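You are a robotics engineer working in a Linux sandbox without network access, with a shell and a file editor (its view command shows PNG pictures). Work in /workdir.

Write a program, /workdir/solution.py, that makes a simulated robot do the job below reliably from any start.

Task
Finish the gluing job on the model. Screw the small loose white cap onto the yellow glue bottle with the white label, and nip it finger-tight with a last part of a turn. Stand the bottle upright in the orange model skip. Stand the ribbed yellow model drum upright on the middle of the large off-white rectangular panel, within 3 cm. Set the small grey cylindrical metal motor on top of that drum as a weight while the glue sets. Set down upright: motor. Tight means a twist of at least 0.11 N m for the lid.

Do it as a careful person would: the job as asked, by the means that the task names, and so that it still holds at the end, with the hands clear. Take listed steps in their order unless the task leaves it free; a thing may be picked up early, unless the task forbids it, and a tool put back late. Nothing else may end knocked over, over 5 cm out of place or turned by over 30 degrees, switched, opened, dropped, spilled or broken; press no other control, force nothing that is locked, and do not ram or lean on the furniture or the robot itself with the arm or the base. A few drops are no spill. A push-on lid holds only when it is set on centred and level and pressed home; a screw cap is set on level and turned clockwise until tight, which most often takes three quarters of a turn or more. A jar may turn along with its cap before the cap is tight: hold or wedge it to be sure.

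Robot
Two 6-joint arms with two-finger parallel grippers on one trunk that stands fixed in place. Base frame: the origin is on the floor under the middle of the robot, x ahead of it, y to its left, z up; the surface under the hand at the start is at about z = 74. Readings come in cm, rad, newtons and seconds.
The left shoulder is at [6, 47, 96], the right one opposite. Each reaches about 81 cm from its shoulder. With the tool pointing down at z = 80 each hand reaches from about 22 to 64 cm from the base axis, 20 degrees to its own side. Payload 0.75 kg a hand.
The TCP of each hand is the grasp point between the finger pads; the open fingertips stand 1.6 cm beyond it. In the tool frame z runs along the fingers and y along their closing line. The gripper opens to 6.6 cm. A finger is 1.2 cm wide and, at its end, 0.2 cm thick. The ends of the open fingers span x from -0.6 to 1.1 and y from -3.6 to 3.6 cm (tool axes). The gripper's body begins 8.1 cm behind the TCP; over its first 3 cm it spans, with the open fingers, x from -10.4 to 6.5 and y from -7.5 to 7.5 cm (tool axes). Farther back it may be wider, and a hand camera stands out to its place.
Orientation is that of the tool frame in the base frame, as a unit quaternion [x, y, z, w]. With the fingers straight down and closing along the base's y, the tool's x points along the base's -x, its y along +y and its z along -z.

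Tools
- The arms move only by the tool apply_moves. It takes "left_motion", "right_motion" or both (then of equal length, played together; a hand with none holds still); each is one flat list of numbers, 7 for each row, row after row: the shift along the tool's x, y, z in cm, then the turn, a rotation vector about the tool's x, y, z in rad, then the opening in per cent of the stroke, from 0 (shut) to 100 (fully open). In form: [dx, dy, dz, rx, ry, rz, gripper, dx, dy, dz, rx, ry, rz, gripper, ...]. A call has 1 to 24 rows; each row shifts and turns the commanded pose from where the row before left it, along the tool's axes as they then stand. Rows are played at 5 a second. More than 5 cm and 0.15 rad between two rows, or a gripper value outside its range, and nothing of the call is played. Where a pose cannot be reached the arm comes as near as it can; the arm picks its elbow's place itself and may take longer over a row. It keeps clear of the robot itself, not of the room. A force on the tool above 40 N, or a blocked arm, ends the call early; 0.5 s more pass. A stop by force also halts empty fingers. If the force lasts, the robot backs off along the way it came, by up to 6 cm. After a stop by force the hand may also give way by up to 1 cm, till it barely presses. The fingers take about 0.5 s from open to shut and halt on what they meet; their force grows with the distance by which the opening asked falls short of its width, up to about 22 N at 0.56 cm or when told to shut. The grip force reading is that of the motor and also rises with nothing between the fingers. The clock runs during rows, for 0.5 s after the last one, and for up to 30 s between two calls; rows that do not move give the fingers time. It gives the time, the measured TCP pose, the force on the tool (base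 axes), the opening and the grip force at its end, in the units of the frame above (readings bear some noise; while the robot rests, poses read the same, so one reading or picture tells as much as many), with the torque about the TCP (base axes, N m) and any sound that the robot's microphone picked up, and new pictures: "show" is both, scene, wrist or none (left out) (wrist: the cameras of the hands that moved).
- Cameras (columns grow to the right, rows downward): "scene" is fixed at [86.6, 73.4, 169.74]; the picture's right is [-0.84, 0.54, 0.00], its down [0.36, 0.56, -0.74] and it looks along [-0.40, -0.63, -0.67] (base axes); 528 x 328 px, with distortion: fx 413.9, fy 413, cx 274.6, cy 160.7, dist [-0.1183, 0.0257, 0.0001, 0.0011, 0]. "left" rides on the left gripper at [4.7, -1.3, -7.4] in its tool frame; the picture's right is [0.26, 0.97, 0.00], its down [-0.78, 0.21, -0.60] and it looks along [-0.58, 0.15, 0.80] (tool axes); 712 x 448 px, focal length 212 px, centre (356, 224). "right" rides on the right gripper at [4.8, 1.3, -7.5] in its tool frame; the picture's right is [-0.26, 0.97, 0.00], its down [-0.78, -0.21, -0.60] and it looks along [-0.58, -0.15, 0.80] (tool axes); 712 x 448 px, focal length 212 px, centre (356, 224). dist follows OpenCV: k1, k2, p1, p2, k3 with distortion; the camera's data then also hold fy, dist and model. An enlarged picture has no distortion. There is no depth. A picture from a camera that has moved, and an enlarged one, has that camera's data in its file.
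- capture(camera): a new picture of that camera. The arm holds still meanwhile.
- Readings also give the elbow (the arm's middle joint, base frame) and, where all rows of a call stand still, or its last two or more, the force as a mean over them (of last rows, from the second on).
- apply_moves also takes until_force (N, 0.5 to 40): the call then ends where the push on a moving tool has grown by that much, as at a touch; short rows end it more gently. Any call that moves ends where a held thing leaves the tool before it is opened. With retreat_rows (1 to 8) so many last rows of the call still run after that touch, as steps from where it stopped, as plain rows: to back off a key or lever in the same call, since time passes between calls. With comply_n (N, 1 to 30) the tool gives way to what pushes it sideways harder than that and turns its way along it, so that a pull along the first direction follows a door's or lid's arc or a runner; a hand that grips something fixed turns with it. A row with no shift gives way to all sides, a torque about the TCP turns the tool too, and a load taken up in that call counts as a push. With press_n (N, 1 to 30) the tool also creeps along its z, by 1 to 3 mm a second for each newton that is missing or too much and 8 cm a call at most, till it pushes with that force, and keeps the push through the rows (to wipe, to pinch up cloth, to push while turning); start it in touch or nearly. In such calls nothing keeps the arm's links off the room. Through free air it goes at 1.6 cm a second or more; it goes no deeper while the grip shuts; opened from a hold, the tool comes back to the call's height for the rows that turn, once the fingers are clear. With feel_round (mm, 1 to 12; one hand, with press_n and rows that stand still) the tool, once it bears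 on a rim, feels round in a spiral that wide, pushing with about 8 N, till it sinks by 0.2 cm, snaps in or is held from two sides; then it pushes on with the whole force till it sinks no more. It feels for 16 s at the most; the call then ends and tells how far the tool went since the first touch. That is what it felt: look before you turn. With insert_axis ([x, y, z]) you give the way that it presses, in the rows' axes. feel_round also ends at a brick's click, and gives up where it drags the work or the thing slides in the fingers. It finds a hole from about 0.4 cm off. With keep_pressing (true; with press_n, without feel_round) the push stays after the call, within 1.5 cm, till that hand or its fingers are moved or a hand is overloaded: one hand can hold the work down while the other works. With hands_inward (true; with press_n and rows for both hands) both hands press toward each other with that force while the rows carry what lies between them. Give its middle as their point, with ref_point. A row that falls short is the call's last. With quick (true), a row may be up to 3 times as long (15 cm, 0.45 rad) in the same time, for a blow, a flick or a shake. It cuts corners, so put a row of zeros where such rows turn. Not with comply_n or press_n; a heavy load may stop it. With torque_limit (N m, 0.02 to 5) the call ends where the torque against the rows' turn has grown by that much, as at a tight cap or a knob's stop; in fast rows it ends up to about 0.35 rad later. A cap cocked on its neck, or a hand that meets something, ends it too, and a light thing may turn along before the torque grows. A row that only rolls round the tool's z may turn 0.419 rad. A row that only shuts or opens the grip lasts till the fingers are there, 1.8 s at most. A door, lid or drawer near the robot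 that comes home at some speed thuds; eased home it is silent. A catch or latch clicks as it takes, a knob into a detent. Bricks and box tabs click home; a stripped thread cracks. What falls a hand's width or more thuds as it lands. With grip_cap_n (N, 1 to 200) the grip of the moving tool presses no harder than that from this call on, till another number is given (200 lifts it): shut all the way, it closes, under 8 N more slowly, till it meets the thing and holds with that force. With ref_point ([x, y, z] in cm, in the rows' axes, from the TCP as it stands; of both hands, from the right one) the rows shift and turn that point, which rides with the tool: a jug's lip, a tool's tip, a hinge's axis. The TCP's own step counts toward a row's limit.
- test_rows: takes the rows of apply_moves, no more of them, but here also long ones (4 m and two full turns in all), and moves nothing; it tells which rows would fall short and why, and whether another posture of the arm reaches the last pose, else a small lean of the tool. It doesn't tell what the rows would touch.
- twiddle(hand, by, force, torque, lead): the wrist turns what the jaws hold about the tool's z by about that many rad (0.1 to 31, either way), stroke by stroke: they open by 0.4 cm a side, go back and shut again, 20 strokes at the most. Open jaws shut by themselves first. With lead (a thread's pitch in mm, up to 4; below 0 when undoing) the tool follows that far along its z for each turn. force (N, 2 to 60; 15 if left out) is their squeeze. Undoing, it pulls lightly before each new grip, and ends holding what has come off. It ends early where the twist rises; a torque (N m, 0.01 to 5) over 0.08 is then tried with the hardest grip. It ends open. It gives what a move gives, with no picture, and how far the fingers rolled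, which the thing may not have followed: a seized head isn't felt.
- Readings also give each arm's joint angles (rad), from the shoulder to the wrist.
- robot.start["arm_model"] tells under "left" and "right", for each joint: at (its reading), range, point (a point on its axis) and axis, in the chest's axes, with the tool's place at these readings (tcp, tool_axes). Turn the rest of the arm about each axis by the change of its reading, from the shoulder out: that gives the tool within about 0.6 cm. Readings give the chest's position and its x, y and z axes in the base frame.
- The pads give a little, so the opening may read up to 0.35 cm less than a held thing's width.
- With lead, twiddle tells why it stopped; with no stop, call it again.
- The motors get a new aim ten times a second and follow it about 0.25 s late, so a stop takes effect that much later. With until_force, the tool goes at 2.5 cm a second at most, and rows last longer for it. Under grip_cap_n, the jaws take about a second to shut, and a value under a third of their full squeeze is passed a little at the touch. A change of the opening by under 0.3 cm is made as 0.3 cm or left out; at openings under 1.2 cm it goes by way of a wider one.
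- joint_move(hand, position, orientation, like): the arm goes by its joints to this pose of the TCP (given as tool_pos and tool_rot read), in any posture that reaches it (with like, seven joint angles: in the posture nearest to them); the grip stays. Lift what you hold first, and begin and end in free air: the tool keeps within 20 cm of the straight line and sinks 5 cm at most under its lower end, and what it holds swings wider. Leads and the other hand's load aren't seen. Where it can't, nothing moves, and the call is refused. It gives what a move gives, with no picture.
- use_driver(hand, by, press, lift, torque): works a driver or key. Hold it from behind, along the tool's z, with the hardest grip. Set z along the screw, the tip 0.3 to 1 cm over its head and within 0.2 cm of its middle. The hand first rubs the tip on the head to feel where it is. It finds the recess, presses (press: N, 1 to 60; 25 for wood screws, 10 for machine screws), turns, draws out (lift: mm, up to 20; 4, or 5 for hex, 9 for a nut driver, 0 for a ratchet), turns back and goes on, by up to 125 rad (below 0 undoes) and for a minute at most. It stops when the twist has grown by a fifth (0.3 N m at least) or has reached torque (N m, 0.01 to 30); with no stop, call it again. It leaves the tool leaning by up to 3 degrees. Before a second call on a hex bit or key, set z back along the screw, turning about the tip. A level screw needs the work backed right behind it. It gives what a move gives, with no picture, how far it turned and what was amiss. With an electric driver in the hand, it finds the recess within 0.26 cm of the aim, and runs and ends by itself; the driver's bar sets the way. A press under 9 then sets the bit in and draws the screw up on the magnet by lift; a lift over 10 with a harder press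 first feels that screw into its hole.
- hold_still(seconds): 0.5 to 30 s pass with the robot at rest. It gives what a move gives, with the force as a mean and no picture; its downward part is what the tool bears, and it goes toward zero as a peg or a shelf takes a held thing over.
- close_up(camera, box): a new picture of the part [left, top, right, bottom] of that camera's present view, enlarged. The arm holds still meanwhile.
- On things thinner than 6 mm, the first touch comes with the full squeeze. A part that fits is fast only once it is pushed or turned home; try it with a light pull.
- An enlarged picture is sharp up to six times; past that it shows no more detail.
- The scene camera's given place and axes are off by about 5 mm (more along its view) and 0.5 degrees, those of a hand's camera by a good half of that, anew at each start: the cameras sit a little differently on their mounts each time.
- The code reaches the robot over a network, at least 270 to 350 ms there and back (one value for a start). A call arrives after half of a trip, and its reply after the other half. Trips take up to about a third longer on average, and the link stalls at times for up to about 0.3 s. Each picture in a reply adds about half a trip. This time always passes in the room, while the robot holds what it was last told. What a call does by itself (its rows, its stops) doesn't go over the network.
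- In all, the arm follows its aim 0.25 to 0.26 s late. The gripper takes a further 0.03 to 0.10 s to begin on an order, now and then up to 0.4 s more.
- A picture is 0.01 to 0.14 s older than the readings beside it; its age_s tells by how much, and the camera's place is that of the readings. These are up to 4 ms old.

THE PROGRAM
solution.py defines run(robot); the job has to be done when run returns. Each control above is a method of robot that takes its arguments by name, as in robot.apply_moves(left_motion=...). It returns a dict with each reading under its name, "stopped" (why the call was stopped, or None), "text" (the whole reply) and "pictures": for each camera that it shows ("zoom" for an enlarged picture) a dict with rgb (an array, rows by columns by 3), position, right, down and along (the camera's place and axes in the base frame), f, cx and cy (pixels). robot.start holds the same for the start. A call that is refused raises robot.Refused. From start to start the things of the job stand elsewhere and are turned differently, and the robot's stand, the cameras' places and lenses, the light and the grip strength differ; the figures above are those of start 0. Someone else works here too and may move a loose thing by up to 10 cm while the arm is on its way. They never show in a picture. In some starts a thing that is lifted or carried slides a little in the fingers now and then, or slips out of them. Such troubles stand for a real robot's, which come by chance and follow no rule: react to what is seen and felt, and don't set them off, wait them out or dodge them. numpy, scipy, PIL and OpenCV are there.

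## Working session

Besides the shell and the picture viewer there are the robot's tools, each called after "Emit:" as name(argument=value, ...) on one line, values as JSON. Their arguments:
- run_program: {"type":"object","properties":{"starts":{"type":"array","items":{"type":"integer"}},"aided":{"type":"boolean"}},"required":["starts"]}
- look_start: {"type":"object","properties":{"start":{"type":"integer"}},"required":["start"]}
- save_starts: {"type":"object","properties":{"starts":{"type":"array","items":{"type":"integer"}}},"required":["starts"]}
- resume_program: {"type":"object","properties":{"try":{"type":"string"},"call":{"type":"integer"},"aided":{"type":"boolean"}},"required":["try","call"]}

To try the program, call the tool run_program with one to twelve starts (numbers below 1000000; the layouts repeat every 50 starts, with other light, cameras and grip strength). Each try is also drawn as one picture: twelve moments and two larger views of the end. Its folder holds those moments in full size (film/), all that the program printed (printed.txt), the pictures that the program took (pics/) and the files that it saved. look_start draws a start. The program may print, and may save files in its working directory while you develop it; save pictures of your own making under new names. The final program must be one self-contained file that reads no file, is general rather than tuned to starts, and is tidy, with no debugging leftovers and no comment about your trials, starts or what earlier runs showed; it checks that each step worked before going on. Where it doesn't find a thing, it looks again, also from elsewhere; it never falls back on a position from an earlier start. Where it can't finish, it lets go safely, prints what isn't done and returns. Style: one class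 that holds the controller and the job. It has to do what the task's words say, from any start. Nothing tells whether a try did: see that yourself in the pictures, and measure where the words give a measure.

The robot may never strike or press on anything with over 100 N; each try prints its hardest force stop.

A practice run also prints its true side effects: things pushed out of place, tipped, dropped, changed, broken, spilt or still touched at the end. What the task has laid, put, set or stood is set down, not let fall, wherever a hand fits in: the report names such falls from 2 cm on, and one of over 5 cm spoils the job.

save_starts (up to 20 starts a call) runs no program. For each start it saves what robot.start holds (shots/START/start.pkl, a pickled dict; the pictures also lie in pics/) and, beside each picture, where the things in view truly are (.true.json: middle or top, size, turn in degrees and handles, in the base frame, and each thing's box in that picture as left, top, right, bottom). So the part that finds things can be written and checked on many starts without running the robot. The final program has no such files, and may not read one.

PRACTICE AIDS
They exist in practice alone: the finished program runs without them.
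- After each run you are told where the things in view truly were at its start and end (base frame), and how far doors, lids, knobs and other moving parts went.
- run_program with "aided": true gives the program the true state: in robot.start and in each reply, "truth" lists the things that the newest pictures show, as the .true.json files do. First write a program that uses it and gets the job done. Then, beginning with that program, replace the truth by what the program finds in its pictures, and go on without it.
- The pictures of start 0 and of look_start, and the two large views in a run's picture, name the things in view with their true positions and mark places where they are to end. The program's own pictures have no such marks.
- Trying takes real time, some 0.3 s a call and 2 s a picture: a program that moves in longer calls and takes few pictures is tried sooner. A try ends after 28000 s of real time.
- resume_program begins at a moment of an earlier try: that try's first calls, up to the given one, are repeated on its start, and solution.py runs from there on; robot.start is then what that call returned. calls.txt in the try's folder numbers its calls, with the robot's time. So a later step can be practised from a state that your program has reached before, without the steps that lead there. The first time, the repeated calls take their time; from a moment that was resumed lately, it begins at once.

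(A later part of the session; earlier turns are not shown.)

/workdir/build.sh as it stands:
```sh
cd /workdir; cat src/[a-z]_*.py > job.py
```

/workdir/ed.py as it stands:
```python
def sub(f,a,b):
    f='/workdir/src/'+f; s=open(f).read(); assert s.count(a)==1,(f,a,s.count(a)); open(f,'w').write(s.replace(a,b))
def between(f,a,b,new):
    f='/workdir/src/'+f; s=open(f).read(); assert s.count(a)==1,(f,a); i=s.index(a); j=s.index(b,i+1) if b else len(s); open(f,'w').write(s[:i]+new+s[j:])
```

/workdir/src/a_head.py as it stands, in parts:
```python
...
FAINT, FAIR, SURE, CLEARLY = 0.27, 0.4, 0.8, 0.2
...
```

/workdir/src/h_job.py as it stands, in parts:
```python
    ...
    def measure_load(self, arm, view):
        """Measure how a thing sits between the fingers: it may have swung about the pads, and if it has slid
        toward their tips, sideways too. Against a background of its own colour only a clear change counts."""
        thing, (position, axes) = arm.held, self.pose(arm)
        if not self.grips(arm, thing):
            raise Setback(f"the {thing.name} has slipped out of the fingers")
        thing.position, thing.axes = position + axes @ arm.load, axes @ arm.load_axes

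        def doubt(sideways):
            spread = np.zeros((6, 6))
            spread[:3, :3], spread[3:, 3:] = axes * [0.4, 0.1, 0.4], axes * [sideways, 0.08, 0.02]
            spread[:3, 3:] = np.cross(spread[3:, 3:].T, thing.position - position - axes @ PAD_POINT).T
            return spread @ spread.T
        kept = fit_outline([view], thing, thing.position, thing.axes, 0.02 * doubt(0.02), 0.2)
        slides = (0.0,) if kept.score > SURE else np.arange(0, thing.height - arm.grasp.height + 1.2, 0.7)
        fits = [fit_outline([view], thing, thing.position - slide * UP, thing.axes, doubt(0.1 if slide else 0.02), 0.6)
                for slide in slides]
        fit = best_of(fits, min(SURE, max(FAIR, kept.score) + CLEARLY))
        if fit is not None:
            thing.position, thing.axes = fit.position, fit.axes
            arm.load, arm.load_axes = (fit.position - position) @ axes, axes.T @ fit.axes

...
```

```bash
cd /workdir; python - <<'E'
from ed import *
sub('h_job.py',"min(SURE, max(FAIR, kept.score) + CLEARLY))","min(SURE, max(FAIR + CLEARLY, kept.score + 1.5 * CLEARLY)))")
E
sh build.sh; cat src/a_head.py src/b_arm.py src/c_view.py
```

```text
"""Cap the glue bottle, stand it in the skip, and stack drum and motor on the panel.

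The readings of the hands are some degrees and millimetres off, so all work is done in the frame of
a map of the bench top: each hand picture is matched to the bench's texture, which gives the hand's
true pose, and the things are measured by fitting their outlines in those pictures.
Lengths are in cm, angles in rad.
"""
import collections
import contextlib
import functools
import itertools
import math
from types import SimpleNamespace

import cv2
import numpy as np
from scipy import ndimage
from scipy.optimize import least_squares, minimize
from scipy.spatial import KDTree
from scipy.spatial.transform import Rotation

BENCH_Z = 74.0
UP = np.array([0.0, 0.0, 1.0])
WORK_MIDDLE = np.array([42.0, 0.0, BENCH_Z])

# The map of the bench top: its corner, the side of a cell, the number of cells and how far off its scale may be.
MAP_CORNER = np.array([16.0, -48.0])
MAP_CELL = 0.125
MAP_SHAPE = (480, 768)
SCALE_ERROR = 0.01
BENCH_TINT = np.array([1.08, 1.01, 0.91])

# The arms. JOINT_PLAY is how far friction lets each joint trail its aim, SAG how far weight pulls it past.
JOINTS = [0, 1, 3, 4, 5, 6]
JOINT_PLAY = np.array([0.002, 0.02, 0.008, 0.003, 0.004, 0.002])
SAG = np.array([0.0, 0.015, 0.005, 0.0, 0.0, 0.0])
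POSE_ERROR = np.array([0.03, 0.012, 0.012, 0.04, 0.04, 0.02, 0.6, 0.6, 0.4, 0.008, 0.008, 0.008])
STROKE = 6.6
FINGERTIP = 1.55
ARM_LENGTH = 60.6
ELBOW_OFFSET = 0.196
WRIST_LENGTH = 20.0

# The point of the pads, in the tool's frame, that is put on a thing's axis, and the rest of the hand.
PAD_POINT = np.array([0.15, 0.0, 0.8])
HAND_BOXES = [((-3.5, -7.8, -10.5), (3.1, 7.8, -6.9)), ((-11.2, -2.4, -13.8), (-3.2, 2.4, -9.2)),
              ((2.8, -2.9, -10.0), (6.7, 2.9, -6.4)), ((-3.6, -3.6, -25.0), (3.6, 3.6, -10.0))]
LEANS = np.radians([0, 10, -12, 20, -24, 28, 35, 42])
SWINGS = np.radians(sorted(range(-90, 91, 15), key=abs))
MOST_SWING = math.radians(165)
# A lying thing that is taken with this lean can be stood up by a quarter turn about the closing line.
RAISING_LEAN = math.radians(-28)
MARGINS = (0.6, 1.4, 2.4)
# The corners of the room round its own platform that the robot keeps its hands out of.
PLATFORM = np.array(list(itertools.product((0.0, 17.0), (-60.0, 60.0), (BENCH_Z, 85.0))))

# Places of the left hand, mirrored for the right one: at rest, and to look at the bench (x, y, lean).
PARK = np.array([24.0, 40.0, 100.0])
LOOKOUTS = [(27, 9, 0.0), (36, 24, 0.0), (44, 11, 0.15)]
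LOOKOUT_Z = 102.0
SCENE_TILES = list(itertools.product([(21, 45), (43, 66)], [(-38, -11), (-13, 13), (11, 38)]))
SEARCH_AREA = np.array([27.0, 45.0])
# Scores of a fit: enough for a thing just seen at the same place, enough for one where it is expected,
# beyond doubt, and the lead of a clearly better one.
FAINT, FAIR, SURE, CLEARLY = 0.27, 0.4, 0.8, 0.2
TRAVEL_HEIGHT = 4.0
CARRY_HEIGHT = 1.6
EXTRA_HEIGHT = 1.0
SLIDE = 0.8
SKIP_FLOOR = 0.4
RELAY_COST = 2.5
# How near to a planned spot a thing has to stand to count as being there.
NEARLY = 0.4
ELBOW_ROOM = 11.0
MOST_STEPS = 40
MOST_REPEATS = 6

# Capping: how the other hand holds the bottle, and how far the cap's hand may roll beside it.
HOLD_LEAN = math.radians(79)
HOLD_HEIGHT = 6.0
NECK_TOP = 9.8
CAP_DEPTH = 1.0
FREE_ROLL = 0.6
LEAST_STROKES = 3
# Twists in N m, with the wrist's own friction: the growth that ends a stroke, the least that counts as
# tight, and the most that a nip goes to.
STOP_TORQUE, TIGHT_TORQUE, FIRM_TORQUE = 0.15, 0.22, 0.40

# Edges of a finger as the hand's camera sees them, with y counted outward from the pad's tip:
# two ends, and the stretch between them that is in view.
PAD_EDGES = [((-0.1, 0.0, 1.55), (-2.47, 0.66, -4.97), 0.03, 0.95, 24),
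             ((0.91, 0.0, 1.55), (-0.1, 0.0, 1.55), 0.15, 0.85, 8)]
NEAR_BACK_EDGE = ((0.91, 0.16, 1.55), (1.61, 2.31, -2.9), 0.05, 0.7, 16)
FAR_BACK_EDGE = ((0.91, 0.05, 1.55), (1.54, 2.77, -2.78), 0.05, 0.7, 16)
# Sections through a finger: z, x from and to, y from and to.
FINGER_SECTIONS = [(1.55, -0.1, 0.9, 0.0, 0.2), (-3.0, -1.8, 1.6, 0.45, 2.4), (-4.3, -2.4, 2.25, 0.6, 2.9),
                   (-5.4, -3.0, 2.4, 0.65, 3.0), (-7.0, -3.0, 2.2, 0.7, 2.9), (-8.1, -2.6, 2.0, 0.7, 2.9)]


def turn(vector):
    """The rotation matrix of a rotation vector."""
    angle = math.sqrt(float(np.dot(vector, vector)))
    if angle < 1e-12:
        return np.eye(3)
    x, y, z = np.asarray(vector) / angle
    cross = np.array([[0, -z, y], [z, 0, -x], [-y, x, 0]])
    return np.eye(3) + math.sin(angle) * cross + (1 - math.cos(angle)) * cross @ cross


def turn_vector(matrix):
    return Rotation.from_matrix(matrix).as_rotvec()


def norm(vectors):
    return np.linalg.norm(vectors, axis=-1)


def ramp(values, low, high):
    return np.clip((values - low) / (high - low), 0.0, 1.0)


def wrap(angle):
    return (angle + math.pi) % (2 * math.pi) - math.pi


def on_bench(xy, height=0.0):
    xy = np.asarray(xy, float)[..., :2]
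    return np.concatenate([xy, np.full(xy.shape[:-1] + (1,), BENCH_Z + height)], axis=-1)


def tool_axes(yaw, lean=0.0):
    """Fingers leaning from straight down toward the direction yaw, with a level closing line."""
    x, y, down, out = math.cos(yaw), math.sin(yaw), math.cos(lean), math.sin(lean)
    return np.array([[-x * down, -y, x * out], [-y * down, x, y * out], [-out, 0, -down]])


# ---------------------------------------------------------------------------------------------
# Arms

def make_arm(name, start):
    model = start["arm_model"][name]
    chest, chest_axes = np.array(start["chest position"]), np.array(start["chest axes"])
    axes = np.array(model["axis"])[JOINTS] @ chest_axes
    points = chest + np.array(model["point"])[JOINTS] @ chest_axes
    return SimpleNamespace(
        name=name, side=1 if name == "left" else -1,
        rest=np.array(model["at"])[JOINTS], limits=np.array(model["range"])[JOINTS] + [[0.04, -0.04]],
        axes=axes / norm(axes)[:, None], points=points, shoulder=points[1],
        tcp=chest + np.array(model["tcp"]) @ chest_axes,
        tcp_axes=Rotation.from_matrix((np.array(model["tool_axes"]) @ chest_axes).T).as_matrix(),
        error=np.zeros(12), error_cov=np.diag(POSE_ERROR ** 2), seen_at=None,
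        q=None, play=np.zeros(6), band=JOINT_PLAY, opening=STROKE, width=STROKE, camera=None, camera_axes=None,
        held=None, grasp=None, load=None, load_axes=None, mishaps=[])


def read_pose(arm, q):
    """Position, axes and Jacobian of the tool as the motors would report them."""
    spin, shift, points, axes = np.eye(3), np.zeros(3), [], []
    for point, axis, angle in zip(arm.points, arm.axes, q - arm.rest):
        points.append(spin @ point + shift)
        axes.append(spin @ axis)
        step = turn(axis * angle)
        spin, shift = spin @ step, shift + spin @ (point - step @ point)
    position, axes = spin @ arm.tcp + shift, np.array(axes)
    return position, spin @ arm.tcp_axes, np.vstack([np.cross(axes, position - points).T, axes.T])


def true_pose(arm, q):
    """The same in the map's frame, with the estimated joint offsets and shift of the frame."""
    position, axes, jacobian = read_pose(arm, q + arm.error[:6])
    spin = turn(arm.error[9:])
    return WORK_MIDDLE + spin @ (position - WORK_MIDDLE) + arm.error[6:9], spin @ axes, jacobian


def posture(arm, position, axes):
    """Rough joint angles for a true pose, with the elbow up and the forearm twisted as little as may be."""
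    wrist = position - WRIST_LENGTH * axes[:, 2] - arm.shoulder - arm.error[6:9]
    length, heading = math.hypot(*wrist), math.atan2(wrist[1], wrist[0])
    rise, fold = math.asin(wrist[2] / length), math.acos(min(1.0, length / ARM_LENGTH))
    down, aside, along = axes[:, 2] @ tool_axes(heading, math.pi / 2 + rise - fold)
    return np.array([heading * arm.axes[0, 2], math.pi / 2 - ELBOW_OFFSET - rise - fold, 2 * fold + ELBOW_OFFSET,
                     math.atan(-aside * arm.side / (down + math.copysign(0.03, down))), math.atan2(down, along), 0.0])


def solve_joints(arm, position, axes, q):
    """Joint angles near q for a true pose. The turn about the vertical gives way a little, so that
    a straight wrist need not spin round."""
    weights = np.array([10, 10, 10, 100, 100, 10.0])
    calm = np.array([0, 0, 0, 1.5, 0, 0])
    q = q.copy()
    for _ in range(40):
        now, now_axes, jacobian = true_pose(arm, q)
        miss = np.r_[position - now, turn_vector(axes @ now_axes.T)] * weights
        jacobian = jacobian * weights[:, None]
        step = np.linalg.solve(jacobian.T @ jacobian + np.diag(calm ** 2 + 0.5), jacobian.T @ miss - calm ** 2 * q)
        q = np.clip(q + step / max(1.0, np.abs(step).max() / 0.25), *arm.limits.T)
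        if np.abs(step).max() < 1e-4:
            break
    return q


def learn_pose(arm, view, view_cov):
    """Kalman update of the arm's error from the measured pose of its camera."""
    position = true_pose(arm, arm.q)[0]
    moved = 1.0 if arm.seen_at is None else min(1.0, 0.15 + norm(position - arm.seen_at) / 15)
    arm.error_cov = arm.error_cov + np.diag(np.r_[[0.003] * 6, [0.12] * 3, [0.001] * 3] ** 2) * moved
    arm.seen_at = position
    before = arm.error.copy()
    for _ in range(3):
        position, axes, jacobian = true_pose(arm, arm.q)
        lever = axes @ arm.camera
        slope = np.zeros((6, 12))
        slope[:3, :6] = jacobian[:3] + np.cross(jacobian[3:].T, lever).T
        slope[3:, :6] = jacobian[3:]
        slope[:3, 6:9] = slope[3:, 9:] = np.eye(3)
        slope[:3, 9:] = np.cross(np.eye(3), position + lever - WORK_MIDDLE).T
        miss = np.r_[view.position - position - lever, turn_vector(view.axes @ (axes @ arm.camera_axes).T)]
        gain = arm.error_cov @ slope.T @ np.linalg.inv(slope @ arm.error_cov @ slope.T + view_cov)
        arm.error = before + gain @ (miss + slope @ (arm.error - before))
    arm.error_cov = (np.eye(12) - gain @ slope) @ arm.error_cov


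def rows_along(arm, path):
    """Rows that lead the joints along a path, each aimed ahead by its friction. Also gives that lead at
    the end, and how far each joint has by then gone in its last direction."""
    q, play, run, rows = arm.q, arm.play, np.zeros(6), []
    position, axes, _ = read_pose(arm, q + play)
    for goal in path:
        run = np.where(run * (goal - q) < 0, 0, run) + goal - q
        q, play = goal, play + (arm.band * np.sign(run) - play) * ramp(np.abs(run), 0.0005, 0.002)
        new_position, new_axes, _ = read_pose(arm, q + play)
        shift, spin = new_position - position, turn_vector(axes.T @ new_axes)
        parts = int(max(norm(shift) / 4.8, norm(spin) / 0.145)) + 1
        for part in range(parts):
            rows.append([*(shift / parts) @ axes @ turn(spin * part / parts), *(spin / parts)])
        position, axes = new_position, new_axes
    return rows, play, run


def eased(length):
    """Fractions of a way that is so many full steps long, with a gentle start and stop."""
    count = max(1, math.ceil(length + min(2.0, length)))
    steps = np.minimum(np.minimum(np.arange(count) + 1, count - np.arange(count)), 3.0)
    return np.cumsum(steps) / steps.sum()


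def joint_path(arm, first, last):
    """An eased, straight way between two postures."""
    distance = norm(read_pose(arm, last)[0] - read_pose(arm, first)[0])
    return first + (last - first) * eased(max(distance / 3.5, np.abs(last - first).max() / 0.11))[:, None]


def waypoints(first, last):
    """The postures on a way by the joints. Where the wrist comes near its straight position, the inner two
    enclose that stretch, on which forearm and hand do not roll."""
    bends = np.clip([first[4], last[4]], -0.25, 0.25)
    if bends[0] == bends[1]:
        return [first, last]
    enter, leave = (first + (last - first) * (bend - first[4]) / (last[4] - first[4]) for bend in bends)
    before, after = np.abs(bends - [first[4], last[4]])
    enter[[3, 5]] = leave[[3, 5]] = (first + (last - first) * before / (before + after + 1e-6))[[3, 5]]
    return [first, enter, leave, last]


def finger_corners(width):
    """For each finger the corners of its sections, in the tool's frame."""
    return [np.array([[[x, side * (width / 2 + y), z] for x in (x0, x1) for y in (y0, y1)]
                      for z, x0, x1, y0, y1 in FINGER_SECTIONS]) for side in (-1, 1)]


# ---------------------------------------------------------------------------------------------
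# Pictures and the map of the bench

def make_view(picture, axes=None, position=None):
    """An undistorted picture with its camera; axes has the columns right, down and along."""
    if axes is None:
        axes = Rotation.from_matrix(np.array([picture[key] for key in ("right", "down", "along")]).T).as_matrix()
        position = np.array(picture["position"], float)
    rgb = np.ascontiguousarray(picture["rgb"])
    return SimpleNamespace(rgb=rgb, axes=axes, position=position, f=float(picture["f"]),
                           centre=np.array([picture["cx"], picture["cy"]]) - 0.5,
                           size=np.array(rgb.shape[1::-1]), clear=np.ones(rgb.shape[:2], np.uint8),
                           matched=False, bench=None, colours=None, likeness={})


def project(view, points):
    local = (points - view.position) @ view.axes
    depth = np.where(local[..., 2:] > 0.2, local[..., 2:], 1e-3)
    return np.clip(view.f * local[..., :2] / depth + view.centre, -2e4, 2e4)


def sample(image, pixels, nearest=False):
    """Values of an image at any array of pixel positions; zero outside it."""
    flat = pixels.reshape(-1, 2).astype(np.float32)
    rows = len(flat) // 1024 + 1
    grid = np.zeros((rows * 1024, 2), np.float32)
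    grid[:len(flat)] = flat
    values = cv2.remap(image, grid.reshape(rows, 1024, 2), None, cv2.INTER_NEAREST if nearest else cv2.INTER_LINEAR)
    return values.reshape((rows * 1024,) + image.shape[2:])[:len(flat)].reshape(pixels.shape[:-1] + image.shape[2:])


def blank_out(mask, view, points, margin):
    """Clear the part of a mask that a convex body covers in a view."""
    points = points[(points - view.position) @ view.axes[:, 2] > 0.5]
    if len(points) >= 3:
        hull = cv2.convexHull(project(view, points).astype(np.int32))
        cv2.fillConvexPoly(mask, hull, 0)
        cv2.polylines(mask, [hull], True, 0, max(1, int(2 * margin)))


def masked(view, bodies):
    """A copy of a view without what these convex bodies cover."""
    copy = SimpleNamespace(**{**vars(view), "clear": view.clear.copy(), "colours": colour_classes(view), "likeness": {}})
    for body in bodies:
        blank_out(copy.clear, view, body, 1)
    return copy


def zoom_box(pixels, size):
    """The box of an enlarged picture that holds these pixels."""
    half = size / 2 * np.clip((np.ptp(pixels, axis=0) / size).max(), 1 / 6, 1 / 1.5)
    middle = np.clip((pixels.min(0) + pixels.max(0)) / 2, half, size - half)
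    return [int(round(value)) for value in (*(middle - half), *(middle + half))]


def map_points(cells):
    return on_bench(MAP_CORNER + MAP_CELL * np.asarray(cells))


def bench_texture(view):
    """The view's bench texture on the cells of the map, and how well it is seen at each."""
    if view.bench is None:
        smooth = cv2.GaussianBlur(view.rgb, (0, 0), 1.2).astype(np.float32)
        value = smooth.max(2)
        other = ((value - smooth.min(2)) / (value + 15) > 0.33) | (value > 160)
        other = cv2.morphologyEx(other.astype(np.uint8), cv2.MORPH_OPEN, np.ones((5, 5), np.uint8))
        bare = (1 - cv2.dilate(other, np.ones((7, 7), np.uint8))) * view.clear
        bare[:2], bare[-2:], bare[:, :2], bare[:, -2:] = 0, 0, 0, 0
        view.bench = np.log(view.rgb.astype(np.float32).mean(2) + 8), bare.astype(np.float32)
    corner = np.c_[MAP_CELL * np.eye(3)[:, :2], map_points([0, 0]) - view.position]
    lens = np.array([[view.f, 0, view.centre[0]], [0, view.f, view.centre[1]], [0, 0, 1]])
    to_pixels = (lens @ view.axes.T @ corner)[:, [1, 0, 2]]
    shade, bare = (cv2.warpPerspective(image, to_pixels, MAP_SHAPE[::-1], flags=flag | cv2.WARP_INVERSE_MAP)
                   for image, flag in zip(view.bench, (cv2.INTER_LINEAR, cv2.INTER_NEAREST)))
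    row, column = np.ogrid[:MAP_SHAPE[0], :MAP_SHAPE[1]]
    depth = np.maximum(to_pixels[2, 0] * column + to_pixels[2, 1] * row + to_pixels[2, 2], 1e-3)
    detail = MAP_CELL * view.f * np.sqrt((view.position[2] - BENCH_Z) / depth ** 3)
    bare *= (depth > 1) & (detail > 0.22)
    fine, coarse = (cv2.GaussianBlur(shade * bare, (0, 0), width) / (cv2.GaussianBlur(bare, (0, 0), width) + 1e-4)
                    for width in (1.2, 7))
    return np.tanh((fine - coarse) * bare / 0.08), (bare * np.minimum(detail, 1.2) ** 2).astype(np.float32)


def merge_textures(layers):
    weight = sum(seen for _, seen in layers)
    return sum(texture * seen for texture, seen in layers) / np.maximum(weight, 1e-6), weight


def match_bench(bench_map, view, reach, half=14, stride=14):
    """Patches of bench that the view shares with the map: rays in the camera's frame, and map points."""
    texture, seen = bench_texture(view)
    box = (2 * half, 2 * half)
    usable = (cv2.blur(np.float32(seen > 0), box) > 0.75) & (cv2.blur(np.float32(bench_map[1] > 0), box) > 0.45)
    pairs = []
    for i, j in itertools.product(*(range(half, size - half, stride) for size in MAP_SHAPE)):
        if not usable[i, j]:
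            continue
        top, left = max(0, i - half - reach), max(0, j - half - reach)
        fit = cv2.matchTemplate(bench_map[0][top:i + half + reach, left:j + half + reach],
                                texture[i - half:i + half, j - half:j + half], cv2.TM_CCOEFF_NORMED)
        a, b = np.unravel_index(fit.argmax(), fit.shape)
        if fit[a, b] > 0.5 and 0 < a < fit.shape[0] - 1 and 0 < b < fit.shape[1] - 1:
            pairs.append([i, j, top + half + a + peak_offset(*fit[a - 1:a + 2, b]),
                          left + half + b + peak_offset(*fit[a, b - 1:b + 2])])
    pairs = np.array(pairs).reshape(-1, 4) - 0.5
    return (map_points(pairs[:, :2]) - view.position) @ view.axes, map_points(pairs[:, 2:])


def peak_offset(before, peak, after):
    return 0.5 * (before - after) / np.minimum(before - 2 * peak + after, -1e-9)


def bench_hits(rays, axes, position):
    rays = rays @ axes.T
    return position + rays * (BENCH_Z - position[2]) / np.minimum(rays[:, 2:], -1e-3)


def register(view, bench_map, doubt):
    """Correct a view's pose by the bench's texture. doubt is how far off, in cm on the bench, it may be.
    Gives the covariance of the pose, or None, with the view unchanged, where too little matches."""
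    first_axes, first_position = view.axes, view.position
    for reach in [reach for reach in (40, 10) if reach * MAP_CELL < 3 * doubt] + [4]:
        rays, points = match_bench(bench_map, view, reach)
        good = np.ones(len(rays), bool)
        if reach > 4 and len(rays) >= 12:
            hits = bench_hits(rays, view.axes, view.position)
            good = cv2.findHomography(hits[:, :2], points[:, :2], cv2.RANSAC, 0.3, maxIters=4000)[1].ravel() > 0
        if good.sum() < 12:
            break

        def misses(change):
            hits = bench_hits(rays[good], turn(change[3:]) @ view.axes, view.position + change[:3])
            return np.r_[(hits - points[good])[:, :2].ravel() / 0.06, change[:3] / doubt, change[3:] * 30 / doubt]
        result = least_squares(misses, np.zeros(6), loss="cauchy")
        view.axes, view.position = turn(result.x[3:]) @ view.axes, view.position + result.x[:3]
        close = norm((bench_hits(rays, view.axes, view.position) - points)) < 0.15
        if reach == 4 and close.sum() >= max(12, 0.5 * len(close)):
            view.matched = True
            return 4 * np.linalg.inv(result.jac.T @ result.jac) + np.diag([0.01 ** 2] * 3 + [0.0005 ** 2] * 3)
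    view.axes, view.position = first_axes, first_position
    return None


def bare_bench(scene_map, hand_views):
    """The cells of the map where two cameras agree on the bench's texture and nothing lies."""
    places = map_points(np.dstack(np.mgrid[:MAP_SHAPE[0], :MAP_SHAPE[1]]))
    layers = [bench_texture(view) for view in hand_views]
    agreed, litter = np.zeros(MAP_SHAPE, np.uint8), np.ones(MAP_SHAPE, np.float32)
    for index, view in enumerate(hand_views):
        rays, points = match_bench(merge_textures([scene_map] + layers[:index] + layers[index + 1:]), view, 4)
        agreed[cells_of(points[norm(bench_hits(rays, view.axes, view.position) - points) < 0.15])] = 1
        pixels = project(view, places)
        coloured = sample(likeness(view, ("yellow", "orange", "white")), pixels)
        litter = np.where(sample(view.clear, pixels, nearest=True), np.minimum(litter, coloured), litter)
    agreed = cv2.dilate(cv2.morphologyEx(agreed, cv2.MORPH_CLOSE, np.ones((31, 31))), np.ones((15, 15)))
    return agreed * (cv2.blur(litter, (6, 6)) < 0.3)


def scene_tilt(scene, bench_map, hand_views):
    """The turn of the scene camera by which its view of the bench best agrees with the hands' views."""
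    matches = [match_bench(bench_map, view, 5) for view in hand_views]

    def misses(change):
        tilted = turn([*change[:2], 0])
        result = [change[:2] / 0.01, change[2:] / 10]
        for view, (rays, points), own in zip(hand_views, matches, change[2:].reshape(-1, 6)):
            hits = bench_hits(rays, turn(own[3:]) @ view.axes, view.position + own[:3])
            result.append((hits - bench_hits(points - scene.position, tilted, scene.position))[:, :2].ravel() / 0.06)
        return np.concatenate(result)
    change = least_squares(misses, np.zeros(2 + 6 * len(hand_views)), loss="cauchy", x_scale="jac", max_nfev=30).x
    return turn([*change[:2], 0])


def locate_camera(arm, views):
    """The camera's place in the tool's frame, from the outlines of the open fingers in its pictures."""
    points, steps = [], []
    for side in (-1, 1):
        for start, end, first, last, count in PAD_EDGES + [FAR_BACK_EDGE if side == arm.side else NEAR_BACK_EDGE]:
            start, end = (np.array(point) * [1, side, 1] + [0, side * STROKE / 2, 0] for point in (start, end))
            points.extend(start + (end - start) * part for part in np.linspace(first, last, count))
            steps.extend([(end - start) * 0.01] * count)
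    points, steps = np.array(points), np.array(steps)
    lens = SimpleNamespace(position=np.zeros(3), axes=arm.camera_axes, f=views[0].f, centre=views[0].centre)

    def contrast(slopes, places):
        pixels = project(lens, points - places[:, None])
        along = project(lens, points + steps - places[:, None]) - pixels
        across = along[..., ::-1] * [1, -1] / norm(along)[..., None]
        return sum(np.tanh(np.abs((sample(slope, pixels) * across).sum(-1)) / 0.06).mean(1) for slope in slopes)

    def slopes_at(blur):
        shades = (cv2.GaussianBlur(np.log(view.rgb.astype(np.float32).mean(2) + 8), (0, 0), blur) for view in views)
        return [np.dstack(np.gradient(shade)[::-1]) * blur for shade in shades]
    places = arm.camera + np.array(list(itertools.product(np.linspace(-1, 1, 21), repeat=3)))
    best = places[contrast(slopes_at(1.6), places).argmax()]
    slopes = slopes_at(1.0)
    result = minimize(lambda place: -contrast(slopes, place[None])[0], best, method="Nelder-Mead",
                      options={"initial_simplex": best + 0.06 * np.vstack([np.zeros(3), np.eye(3)]), "xatol": 0.003})
    return result.x
```

```bash
cd /workdir; cat src/d_thing.py src/e_plan.py
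```

```text
# ---------------------------------------------------------------------------------------------
# Finding and measuring the things

def lathe(*profile):
    """The corners of a round, convex part, from pairs of height and radius."""
    angles = np.linspace(0, 2 * math.pi, 48, endpoint=False)
    return np.array([[radius * math.cos(a), radius * math.sin(a), z] for z, radius in profile for a in angles])


def block(*levels):
    """The corners of a square-cut, convex part, from triples of height, half length and half width."""
    return np.array([[x * a, y * b, z] for z, x, y in levels for a in (-1, 1) for b in (-1, 1)])


def make_thing(name, colours, telling, grip_height, *parts, cut=False):
    """A thing's frame has its origin in the middle of its foot. telling is the score of a fit that sets it
    apart from the clutter. The lower rim of a cut one is no true edge."""
    corners = np.vstack(parts)
    return SimpleNamespace(name=name, colours=colours, telling=telling, grip_height=grip_height, parts=list(parts),
                           round=grip_height is not None, height=corners[:, 2].max(), half=corners[:, :2].max(0),
                           middle=(parts[0].min(0) + parts[0].max(0)) / 2, edges_from=corners[:, 2].min() + cut * 0.01,
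                           position=None, axes=np.eye(3))


def make_things():
    """The things of the job, and last the part of the bottle above its label."""
    shoulder = [(6.2, 2.02), (6.5, 2.02), (7.0, 1.89), (7.5, 1.47), (7.95, 1.05)]
    neck = lathe((7.9, 0.8), (NECK_TOP, 0.8))
    return [make_thing("panel", ("white",), 0.75, None, block((0, 8.0, 5.0), (0.8, 8.0, 5.0))),
            make_thing("skip", ("orange", "white"), 0.6, None,
                       block((0, 4.0, 2.85), (4.55, 5.35, 3.25), (4.55, 4.95, 3.95))),
            make_thing("drum", ("yellow",), 0.7, 4.3, lathe((0, 2.1), (6.3, 2.1))),
            make_thing("bottle", ("yellow", "white"), 0.66, 5.4, lathe((0, 1.77), (0.25, 2.02), *shoulder), neck),
            make_thing("motor", ("green", "white"), 0.6, 3.6,
                       lathe((0, 1.84), (4.95, 1.84)), lathe((4.95, 1.1), (5.6, 0.45))),
            make_thing("cap", ("white",), 0.72, 1.0, lathe((0, 1.1), (1.48, 1.1), (1.6, 1.03))),
            make_thing("neck", ("yellow",), FAIR, HOLD_HEIGHT, lathe(*shoulder), neck, cut=True)]


def colour_classes(view):
    """How much each pixel looks yellow, orange, white or grey-green, judged against the bench's grey."""
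    if view.colours is None:
        rgb = cv2.GaussianBlur(view.rgb, (0, 0), 0.8).astype(np.float32)
        few = rgb[::4, ::4][view.clear[::4, ::4] > 0]
        grey = few[(np.ptp(few, axis=1) < 0.3 * few.max(1) + 4) & (few.max(1) < 130) & (few.max(1) > 20)]
        bench = np.median(grey, axis=0) if len(grey) > 200 else np.array([64, 60, 54.0])
        value = rgb.max(2)
        tint = bench / bench.mean() / BENCH_TINT
        red, green, blue = np.moveaxis(rgb / (1 + (tint - 1) * ramp(value, 255, 235)[..., None]), 2, 0)
        colour = (np.maximum(red, green) - blue) / (value + 10)
        hue = (green - blue) / np.maximum(red - blue, 1)
        view.colours = {
            "yellow": ramp(colour, 0.3, 0.45) * ramp(hue, 0.58, 0.68)
            + ramp(colour, 0.08, 0.16) * ramp(np.minimum(red, green), 225, 240),
            "orange": ramp(colour + 0.25 * ramp(value, 170, 220), 0.45, 0.6) * ramp(hue, 0.7, 0.6),
            "white": ramp(np.abs(colour), 0.33, 0.22) * ramp(value - bench.max(), 5, 80),
            "green": ramp((green - red) / (value + 10), -0.01, 0.03) * ramp(colour, 0.4, 0.3) * ramp(colour, 0.0, 0.04)}
        view.colours = {name: np.minimum(image, 1).astype(np.float32) for name, image in view.colours.items()}
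    return view.colours


def likeness(view, colours):
    if colours not in view.likeness:
        view.likeness = {colours: np.maximum.reduce([colour_classes(view)[name] for name in colours]) * view.clear}
    return view.likeness[colours]


def outline(view, thing, position, axes, count=90):
    """Points, in the thing's frame, that lie on its outline in a view, and the outward normals there."""
    hulls = []
    for part in thing.parts:
        pixels = project(view, position + part @ axes.T)
        order = cv2.convexHull(pixels.astype(np.float32), returnPoints=False).ravel()
        order = np.r_[order, order[0]]
        hulls.append((part[order], pixels[order], np.diff(pixels[order], axis=0)))
    spacing = sum(norm(sides).sum() for _, _, sides in hulls) / count + 1e-6
    points, normals = [], []
    for corners, pixels, sides in hulls:
        way = np.r_[0, np.cumsum(norm(sides) + 1e-9)]
        stops = np.interp(np.arange(spacing / 2, way[-1], spacing), way, np.arange(len(way)))
        side, part = stops.astype(int), (stops % 1)[:, None]
        places = pixels[side] + sides[side] * part
        shown = np.ones(len(side), bool)
        for _, other, other_sides in hulls:
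            if other is not pixels:
                offsets = places[:, None] - other[:-1]
                shown &= (offsets[..., 0] * other_sides[:, 1] > offsets[..., 1] * other_sides[:, 0]).any(1)
        points.append((corners[side] + (corners[side + 1] - corners[side]) * part)[shown])
        normals.append((sides[side, ::-1] * [1, -1] / (norm(sides[side])[:, None] + 1e-9))[shown])
    return np.vstack(points), np.vstack(normals)


def find_edges(view, thing, position, axes, reach):
    """For points of the outline: where the edge lies along the normal (cm), how sure that is (0 to 1),
    and how the outline would follow a shift and a turn of the thing."""
    points, normals = outline(view, thing, position, axes)
    levers = points @ axes.T
    local = (position + levers - view.position) @ view.axes
    pixels = project(view, position + levers)
    shown = (local[:, 2] > 2) & (sample(view.clear, pixels, nearest=True) > 0) & (points[:, 2] >= thing.edges_from)
    levers, local, pixels, normals = levers[shown], local[shown], pixels[shown], normals[shown]
    scale = view.f / local[:, 2]
    step = np.maximum(reach * scale / 8, 0.5)[:, None]
    offsets = np.arange(-24, 25) * step
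    line = pixels[:, None] + normals[:, None] * offsets[..., None]
    colour, like = sample(view.rgb, line).astype(np.float32), sample(likeness(view, thing.colours), line)
    change = norm(ndimage.gaussian_filter1d(colour, 1.2, axis=1, order=1)) * 5
    inside, outside = (ndimage.uniform_filter1d(like, 5, axis=1, origin=origin) for origin in (2, -2))
    inside, outside = np.roll(inside, 1, axis=1), np.roll(outside, -1, axis=1)
    edge = np.sqrt(change / 60) * (change / (change + 12)) * inside * (1 - 0.8 * outside)
    edge *= ndimage.minimum_filter1d(sample(view.clear, line, nearest=True), 7, axis=1)
    peaks = (change[:, 1:-1] >= change[:, :-2]) & (change[:, 1:-1] > change[:, 2:])
    merit = edge[:, 1:-1] * peaks * np.exp(-0.5 * (np.arange(-23, 24) / 9) ** 2)
    row, best = np.arange(len(line)), merit.argmax(1) + 1
    found = offsets[row, best] + step[:, 0] * np.clip(peak_offset(*(change[row, best + i] for i in (-1, 0, 1))), -1, 1)
    pull = np.c_[normals, -(normals * local[:, :2]).sum(1) / local[:, 2]] @ view.axes.T
    middle = project(view, position + axes @ thing.middle)
    core, halo = middle + (pixels - middle) * 0.6, pixels + normals * (0.5 * scale[:, None] + 1)
    fill = np.subtract(*(sample(likeness(view, thing.colours), at).sum() / (sample(view.clear, at).sum() + 1)
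                         for at in (core, halo)))
    return SimpleNamespace(fill=fill, miss=found / scale, sure=ramp(merit.max(1, initial=0), 0.03, 0.4), pixel=1 / scale,
                           slope=np.c_[pull, np.cross(levers, pull)])


def fit_outline(views, thing, position, axes, doubt, reach):
    """The pose at which a thing's outline lies on the edges in the views. doubt is the covariance of
    the given pose. Its score, from 0 to 1, is the part of the outline that the better views show, filled
    with the thing's colour; edged is the part that the best view shows, however it is filled."""
    change, slop = np.zeros(6), max(0.04, SCALE_ERROR * norm(thing.half))
    for reach in [reach] + [fine for fine in (0.6, 0.35, 0.2) if fine <= reach] + [0.12, 0.12]:
        edges = [find_edges(view, thing, position + change[:3], turn(change[3:]) @ axes, reach) for view in views]
        miss, sure, pixel, slope = (np.concatenate([getattr(found, key) for found in edges])
                                    for key in ("miss", "sure", "pixel", "slope"))
        miss, noise = miss + slope @ change, np.hypot(0.7 * pixel, slop)
        for slack in (reach, reach / 2, reach / 4, reach / 4):
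            weights = sure / noise ** 2 / (1 + (miss - slope @ change) ** 2 / (slack ** 2 + noise ** 2)) ** 2 / 8
            change = doubt @ np.linalg.solve((slope.T * weights) @ slope @ doubt + np.eye(6), slope.T @ (weights * miss))
    shown, edged = {}, 0.0
    for view, found in zip(views, edges):
        if len(found.miss) > (35 if thing.round else 20):
            part = np.mean(found.sure * (np.abs(found.miss) < 2.5 * slop + found.pixel))
            shown[tuple(view.position)] = max(part * ramp(found.fill, 0.0, 0.45), shown.get(tuple(view.position), 0))
            edged = max(edged, part)
    score = np.mean(sorted(shown.values())[len(shown) // 3:]) if shown else math.nan
    return SimpleNamespace(position=position + change[:3], axes=turn(change[3:]) @ axes, score=score, edged=edged)


def lies(axes):
    return axes[2, 2] < 0.7


def fit_resting(views, thing, position, axes):
    """Fit a thing that may only have shifted and turned on what it rests on."""
    yaw = 0.2 if lies(axes) or not thing.round else 0.0
    return fit_outline(views, thing, position, axes, np.diag([1, 1, 0, 0, 0, yaw]) ** 2, 0.6)


def best_of(fits, least):
    return max((fit for fit in fits if fit and fit.score > least), key=lambda fit: fit.score, default=None)


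def bodies_of(thing):
    return [thing.position + part @ thing.axes.T for part in thing.parts]


def bung_sign(views, drum, fit):
    """Above zero where the views show the grey bung on a fit's top, below zero where they show a plain face."""
    ring, signs = fit.position + lathe(*((drum.height, radius) for radius in (1.1, 1.3, 1.5))) @ fit.axes.T, []
    for view in views:
        sight, pixels = view.position - ring.mean(0), project(view, ring)
        if view.f * (sight @ fit.axes[:, 2]) / (sight @ sight) > 2.5 and sample(view.clear, pixels).all():
            red, _, blue = sample(view.rgb, pixels).T
            greyness = blue / (red + 10.0)
            signs.append(greyness.max() - np.median(greyness) - 0.14)
    return max(signs, default=0.0)


def likely_places(views, thing, allowed, lying):
    """Places on the bench, each with a yaw, at which the views show a patch of the thing's colour and size,
    the best first."""
    cell, body, disc = 2 * MAP_CELL, thing.parts[0], thing.round and not lying
    wide = body[body[:, 0] > 0.95 * thing.half[0], 2]
    half, heights = thing.half, (wide.min(), wide.max())
    if lying:
        half, heights = np.array([thing.middle[2], thing.half[0]]) + 0.4 * thing.half[0], thing.half[:1]
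    places = map_points(np.dstack(np.mgrid[:MAP_SHAPE[0]:2, :MAP_SHAPE[1]:2]))
    span = int((norm(half) + 1) / cell)
    offsets = np.dstack(np.mgrid[-span:span + 1, -span:span + 1]) * cell
    yaws = [0.0] if disc else np.arange(12) * math.pi / 12
    scores = np.ones((len(yaws),) + places.shape[:2])
    for height in heights:
        pixels = [project(view, places + height * UP) for view in views]
        layer = sum(sample(likeness(view, thing.colours), at) for view, at in zip(views, pixels))
        layer /= 0.3 + sum(sample(view.clear, at) for view, at in zip(views, pixels))
        for score, yaw in zip(scores, yaws):
            gap = norm(offsets) - half[0] if disc else (np.abs(offsets @ turn([0, 0, yaw])[:2, :2]) - half).max(-1)
            inside, ring = gap < 0, (gap > 0.2) & (gap < 1)
            np.minimum(score, cv2.filter2D(layer, -1, inside / inside.sum() - ring / ring.sum()), out=score)
    best = scores.max(0)
    peaks = np.argwhere((best == ndimage.maximum_filter(best, 7)) & (best > 0.04) & allowed(places))
    peaks = sorted(map(tuple, peaks), key=lambda peak: -best[peak])
    return [(places[peak], yaws[scores[:, peak[0], peak[1]].argmax()]) for peak in peaks]


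# ---------------------------------------------------------------------------------------------
# Grasps and free room

def hand_bodies(width):
    """The convex bodies of a hand, each as eight corners in the tool's frame."""
    fingers = [finger[section:section + 2].reshape(-1, 3) for finger in finger_corners(width)
               for section in range(len(finger) - 1)]
    return fingers + [np.array(list(itertools.product(*zip(low, high)))) for low, high in HAND_BOXES]


def hand_points(width):
    """Points all over the surface of a hand, in the tool's frame."""
    points = []
    for corners in hand_bodies(width):
        counts = [int(norm(corners[step] - corners[0]) / 1.8) + 2 for step in (4, 2, 1)]
        parts = np.array(list(itertools.product(*(np.linspace(0, 1, count) for count in counts))))
        parts = parts[(parts % 1 == 0).any(1)][:, None]
        points.append(np.where(list(itertools.product((0, 1), repeat=3)), parts, 1 - parts).prod(2) @ corners)
    return np.vstack(points)


def points_with_load(arm):
    """Points on a hand and on what it holds, in the tool's frame."""
    if arm.held is None:
        return hand_points(STROKE)
    return np.vstack([hand_points(2 * arm.held.half[0]), arm.load + np.vstack(arm.held.parts)[::3] @ arm.load_axes.T])


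def cells_of(points):
    cells = np.rint((points[..., :2] - MAP_CORNER) / MAP_CELL).astype(int)
    return np.clip(cells[..., 0], 0, MAP_SHAPE[0] - 1), np.clip(cells[..., 1], 0, MAP_SHAPE[1] - 1)


def height_maps(bodies):
    """How high the convex bodies stand over each cell of the map, widened by each of the MARGINS."""
    maps = [np.full(MAP_SHAPE, BENCH_Z, np.float32) for _ in MARGINS]
    for corners in sorted(bodies, key=lambda corners: corners[:, 2].max()):
        hull = cv2.convexHull(np.rint((corners[:, 1::-1] - MAP_CORNER[::-1]) / MAP_CELL).astype(np.int32))
        for heights, margin in zip(maps, MARGINS):
            cv2.fillConvexPoly(heights, hull, float(corners[:, 2].max()))
            cv2.polylines(heights, [hull], True, float(corners[:, 2].max()), int(2 * margin / MAP_CELL))
    return maps


def headroom(points, heights):
    """The least height of a set of points over a height map."""
    return (points[..., 2] - heights[cells_of(points)]).min(-1)


def bearing(arm, point):
    return math.atan2(*(point - arm.shoulder)[1::-1])


def swing_of(arm, axes, foot):
    """How far a tool above a foot point is turned away from the arm's own direction."""
    return wrap(math.atan2(-axes[0, 1], axes[1, 1]) - bearing(arm, foot))


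def strain(arm, position, axes):
    """How awkward a pose is for an arm: infinite where it is out of reach or twists the forearm. A straight
    wrist is shunned, and for a steep hand also one that would have to pass through straight on the way up.
    So is a stretched elbow, here or on that way, as its friction then reads as a great force, and a pose
    like one at which a step keeps failing."""
    _, shoulder, elbow, twist, bend, _ = posture(arm, position, axes)
    if not 0.68 < elbow < 2.5 or abs(twist) > 0.9 or shoulder > arm.limits[1, 1] - 0.04:
        return math.inf
    elbow = min(elbow, posture(arm, np.r_[position[:2], max(position[2], BENCH_Z + 15)], axes)[2])
    leeway = bend if axes[2, 2] < -0.7 else abs(bend)
    mishaps = sum(norm((place - position)[:2]) < 3 and np.trace(turned.T @ axes) > 2.7 for place, turned in arm.mishaps)
    return (0.5 * abs(twist) + 4 * ramp(elbow, 1.05, 0.55) ** 2 + ramp(shoulder, 1.05, 1.25) + 3 * ramp(leeway, 0.2, 0.0)
            + 1.5 * mishaps)


def grasp_pose(grasp, foot):
    """The tool's pose for a grasp above a foot point. swing turns it away from the arm's own direction."""
    axes = tool_axes(bearing(grasp.arm, foot) + grasp.swing, grasp.lean)
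    lowest = ((np.array([[-0.1, 0, FINGERTIP], [0.9, 0, FINGERTIP]]) - PAD_POINT) @ axes[2]).min()
    return foot + max(grasp.height, 0.3 - lowest) * UP - axes @ PAD_POINT, axes


def grip_spot(thing):
    """The point on a thing's support that lies below where it is gripped."""
    return thing.position + lies(thing.axes) * (thing.grip_height * thing.axes[:, 2] - thing.half[0] * UP)


def hover_height(thing, grasp):
    """How far above a grasp the fingers are well clear of the thing."""
    return np.ptp(np.vstack(bodies_of(thing))[:, 2]) - grasp.height + 3.5


def has_landed(arm, foot):
    """Whether an upright load has slid down between the fingers as far as the level of a foot point."""
    slide = (PAD_POINT - arm.load) @ arm.load_axes[:, 2] - arm.held.grip_height
    return slide > SLIDE and arm.held.position[2] < foot[2] + 0.9


def make_grasp(arm, thing, lean, swing, height, foot, ground):
    """A grasp with its cost: how awkward it is at this place, and how near the hand and its camera's line
    of sight come to other things."""
    grasp = SimpleNamespace(arm=arm, lean=lean, swing=swing, height=height, width=min(STROKE, 2 * thing.half[0] + 2.4))
    position, axes = grasp_pose(grasp, foot)
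    grasp.cost = strain(arm, position, axes) + 0.4 * abs(swing) if abs(swing) < MOST_SWING else math.inf
    if grasp.cost < math.inf:
        points = position + np.vstack([hand_points(grasp.width), np.linspace(PAD_POINT, arm.camera, 9)]) @ axes.T
        grasp.cost += sum(fine for heights, fine in zip(ground, (math.inf, 1.5, 0.4)) if headroom(points, heights) < 0.1)
    return grasp


def best_grasp(arm, thing, lean, foot, ground, height=None):
    """The best way for an arm to hold an upright thing at this place with this lean; its cost may be infinite."""
    best = None
    for swing in SWINGS:
        if best is not None and best.cost <= 0.4 * abs(swing):
            break
        grasp = make_grasp(arm, thing, lean, swing, height or thing.grip_height, foot, ground)
        if best is None or grasp.cost < best.cost:
            best = grasp
    return best
```

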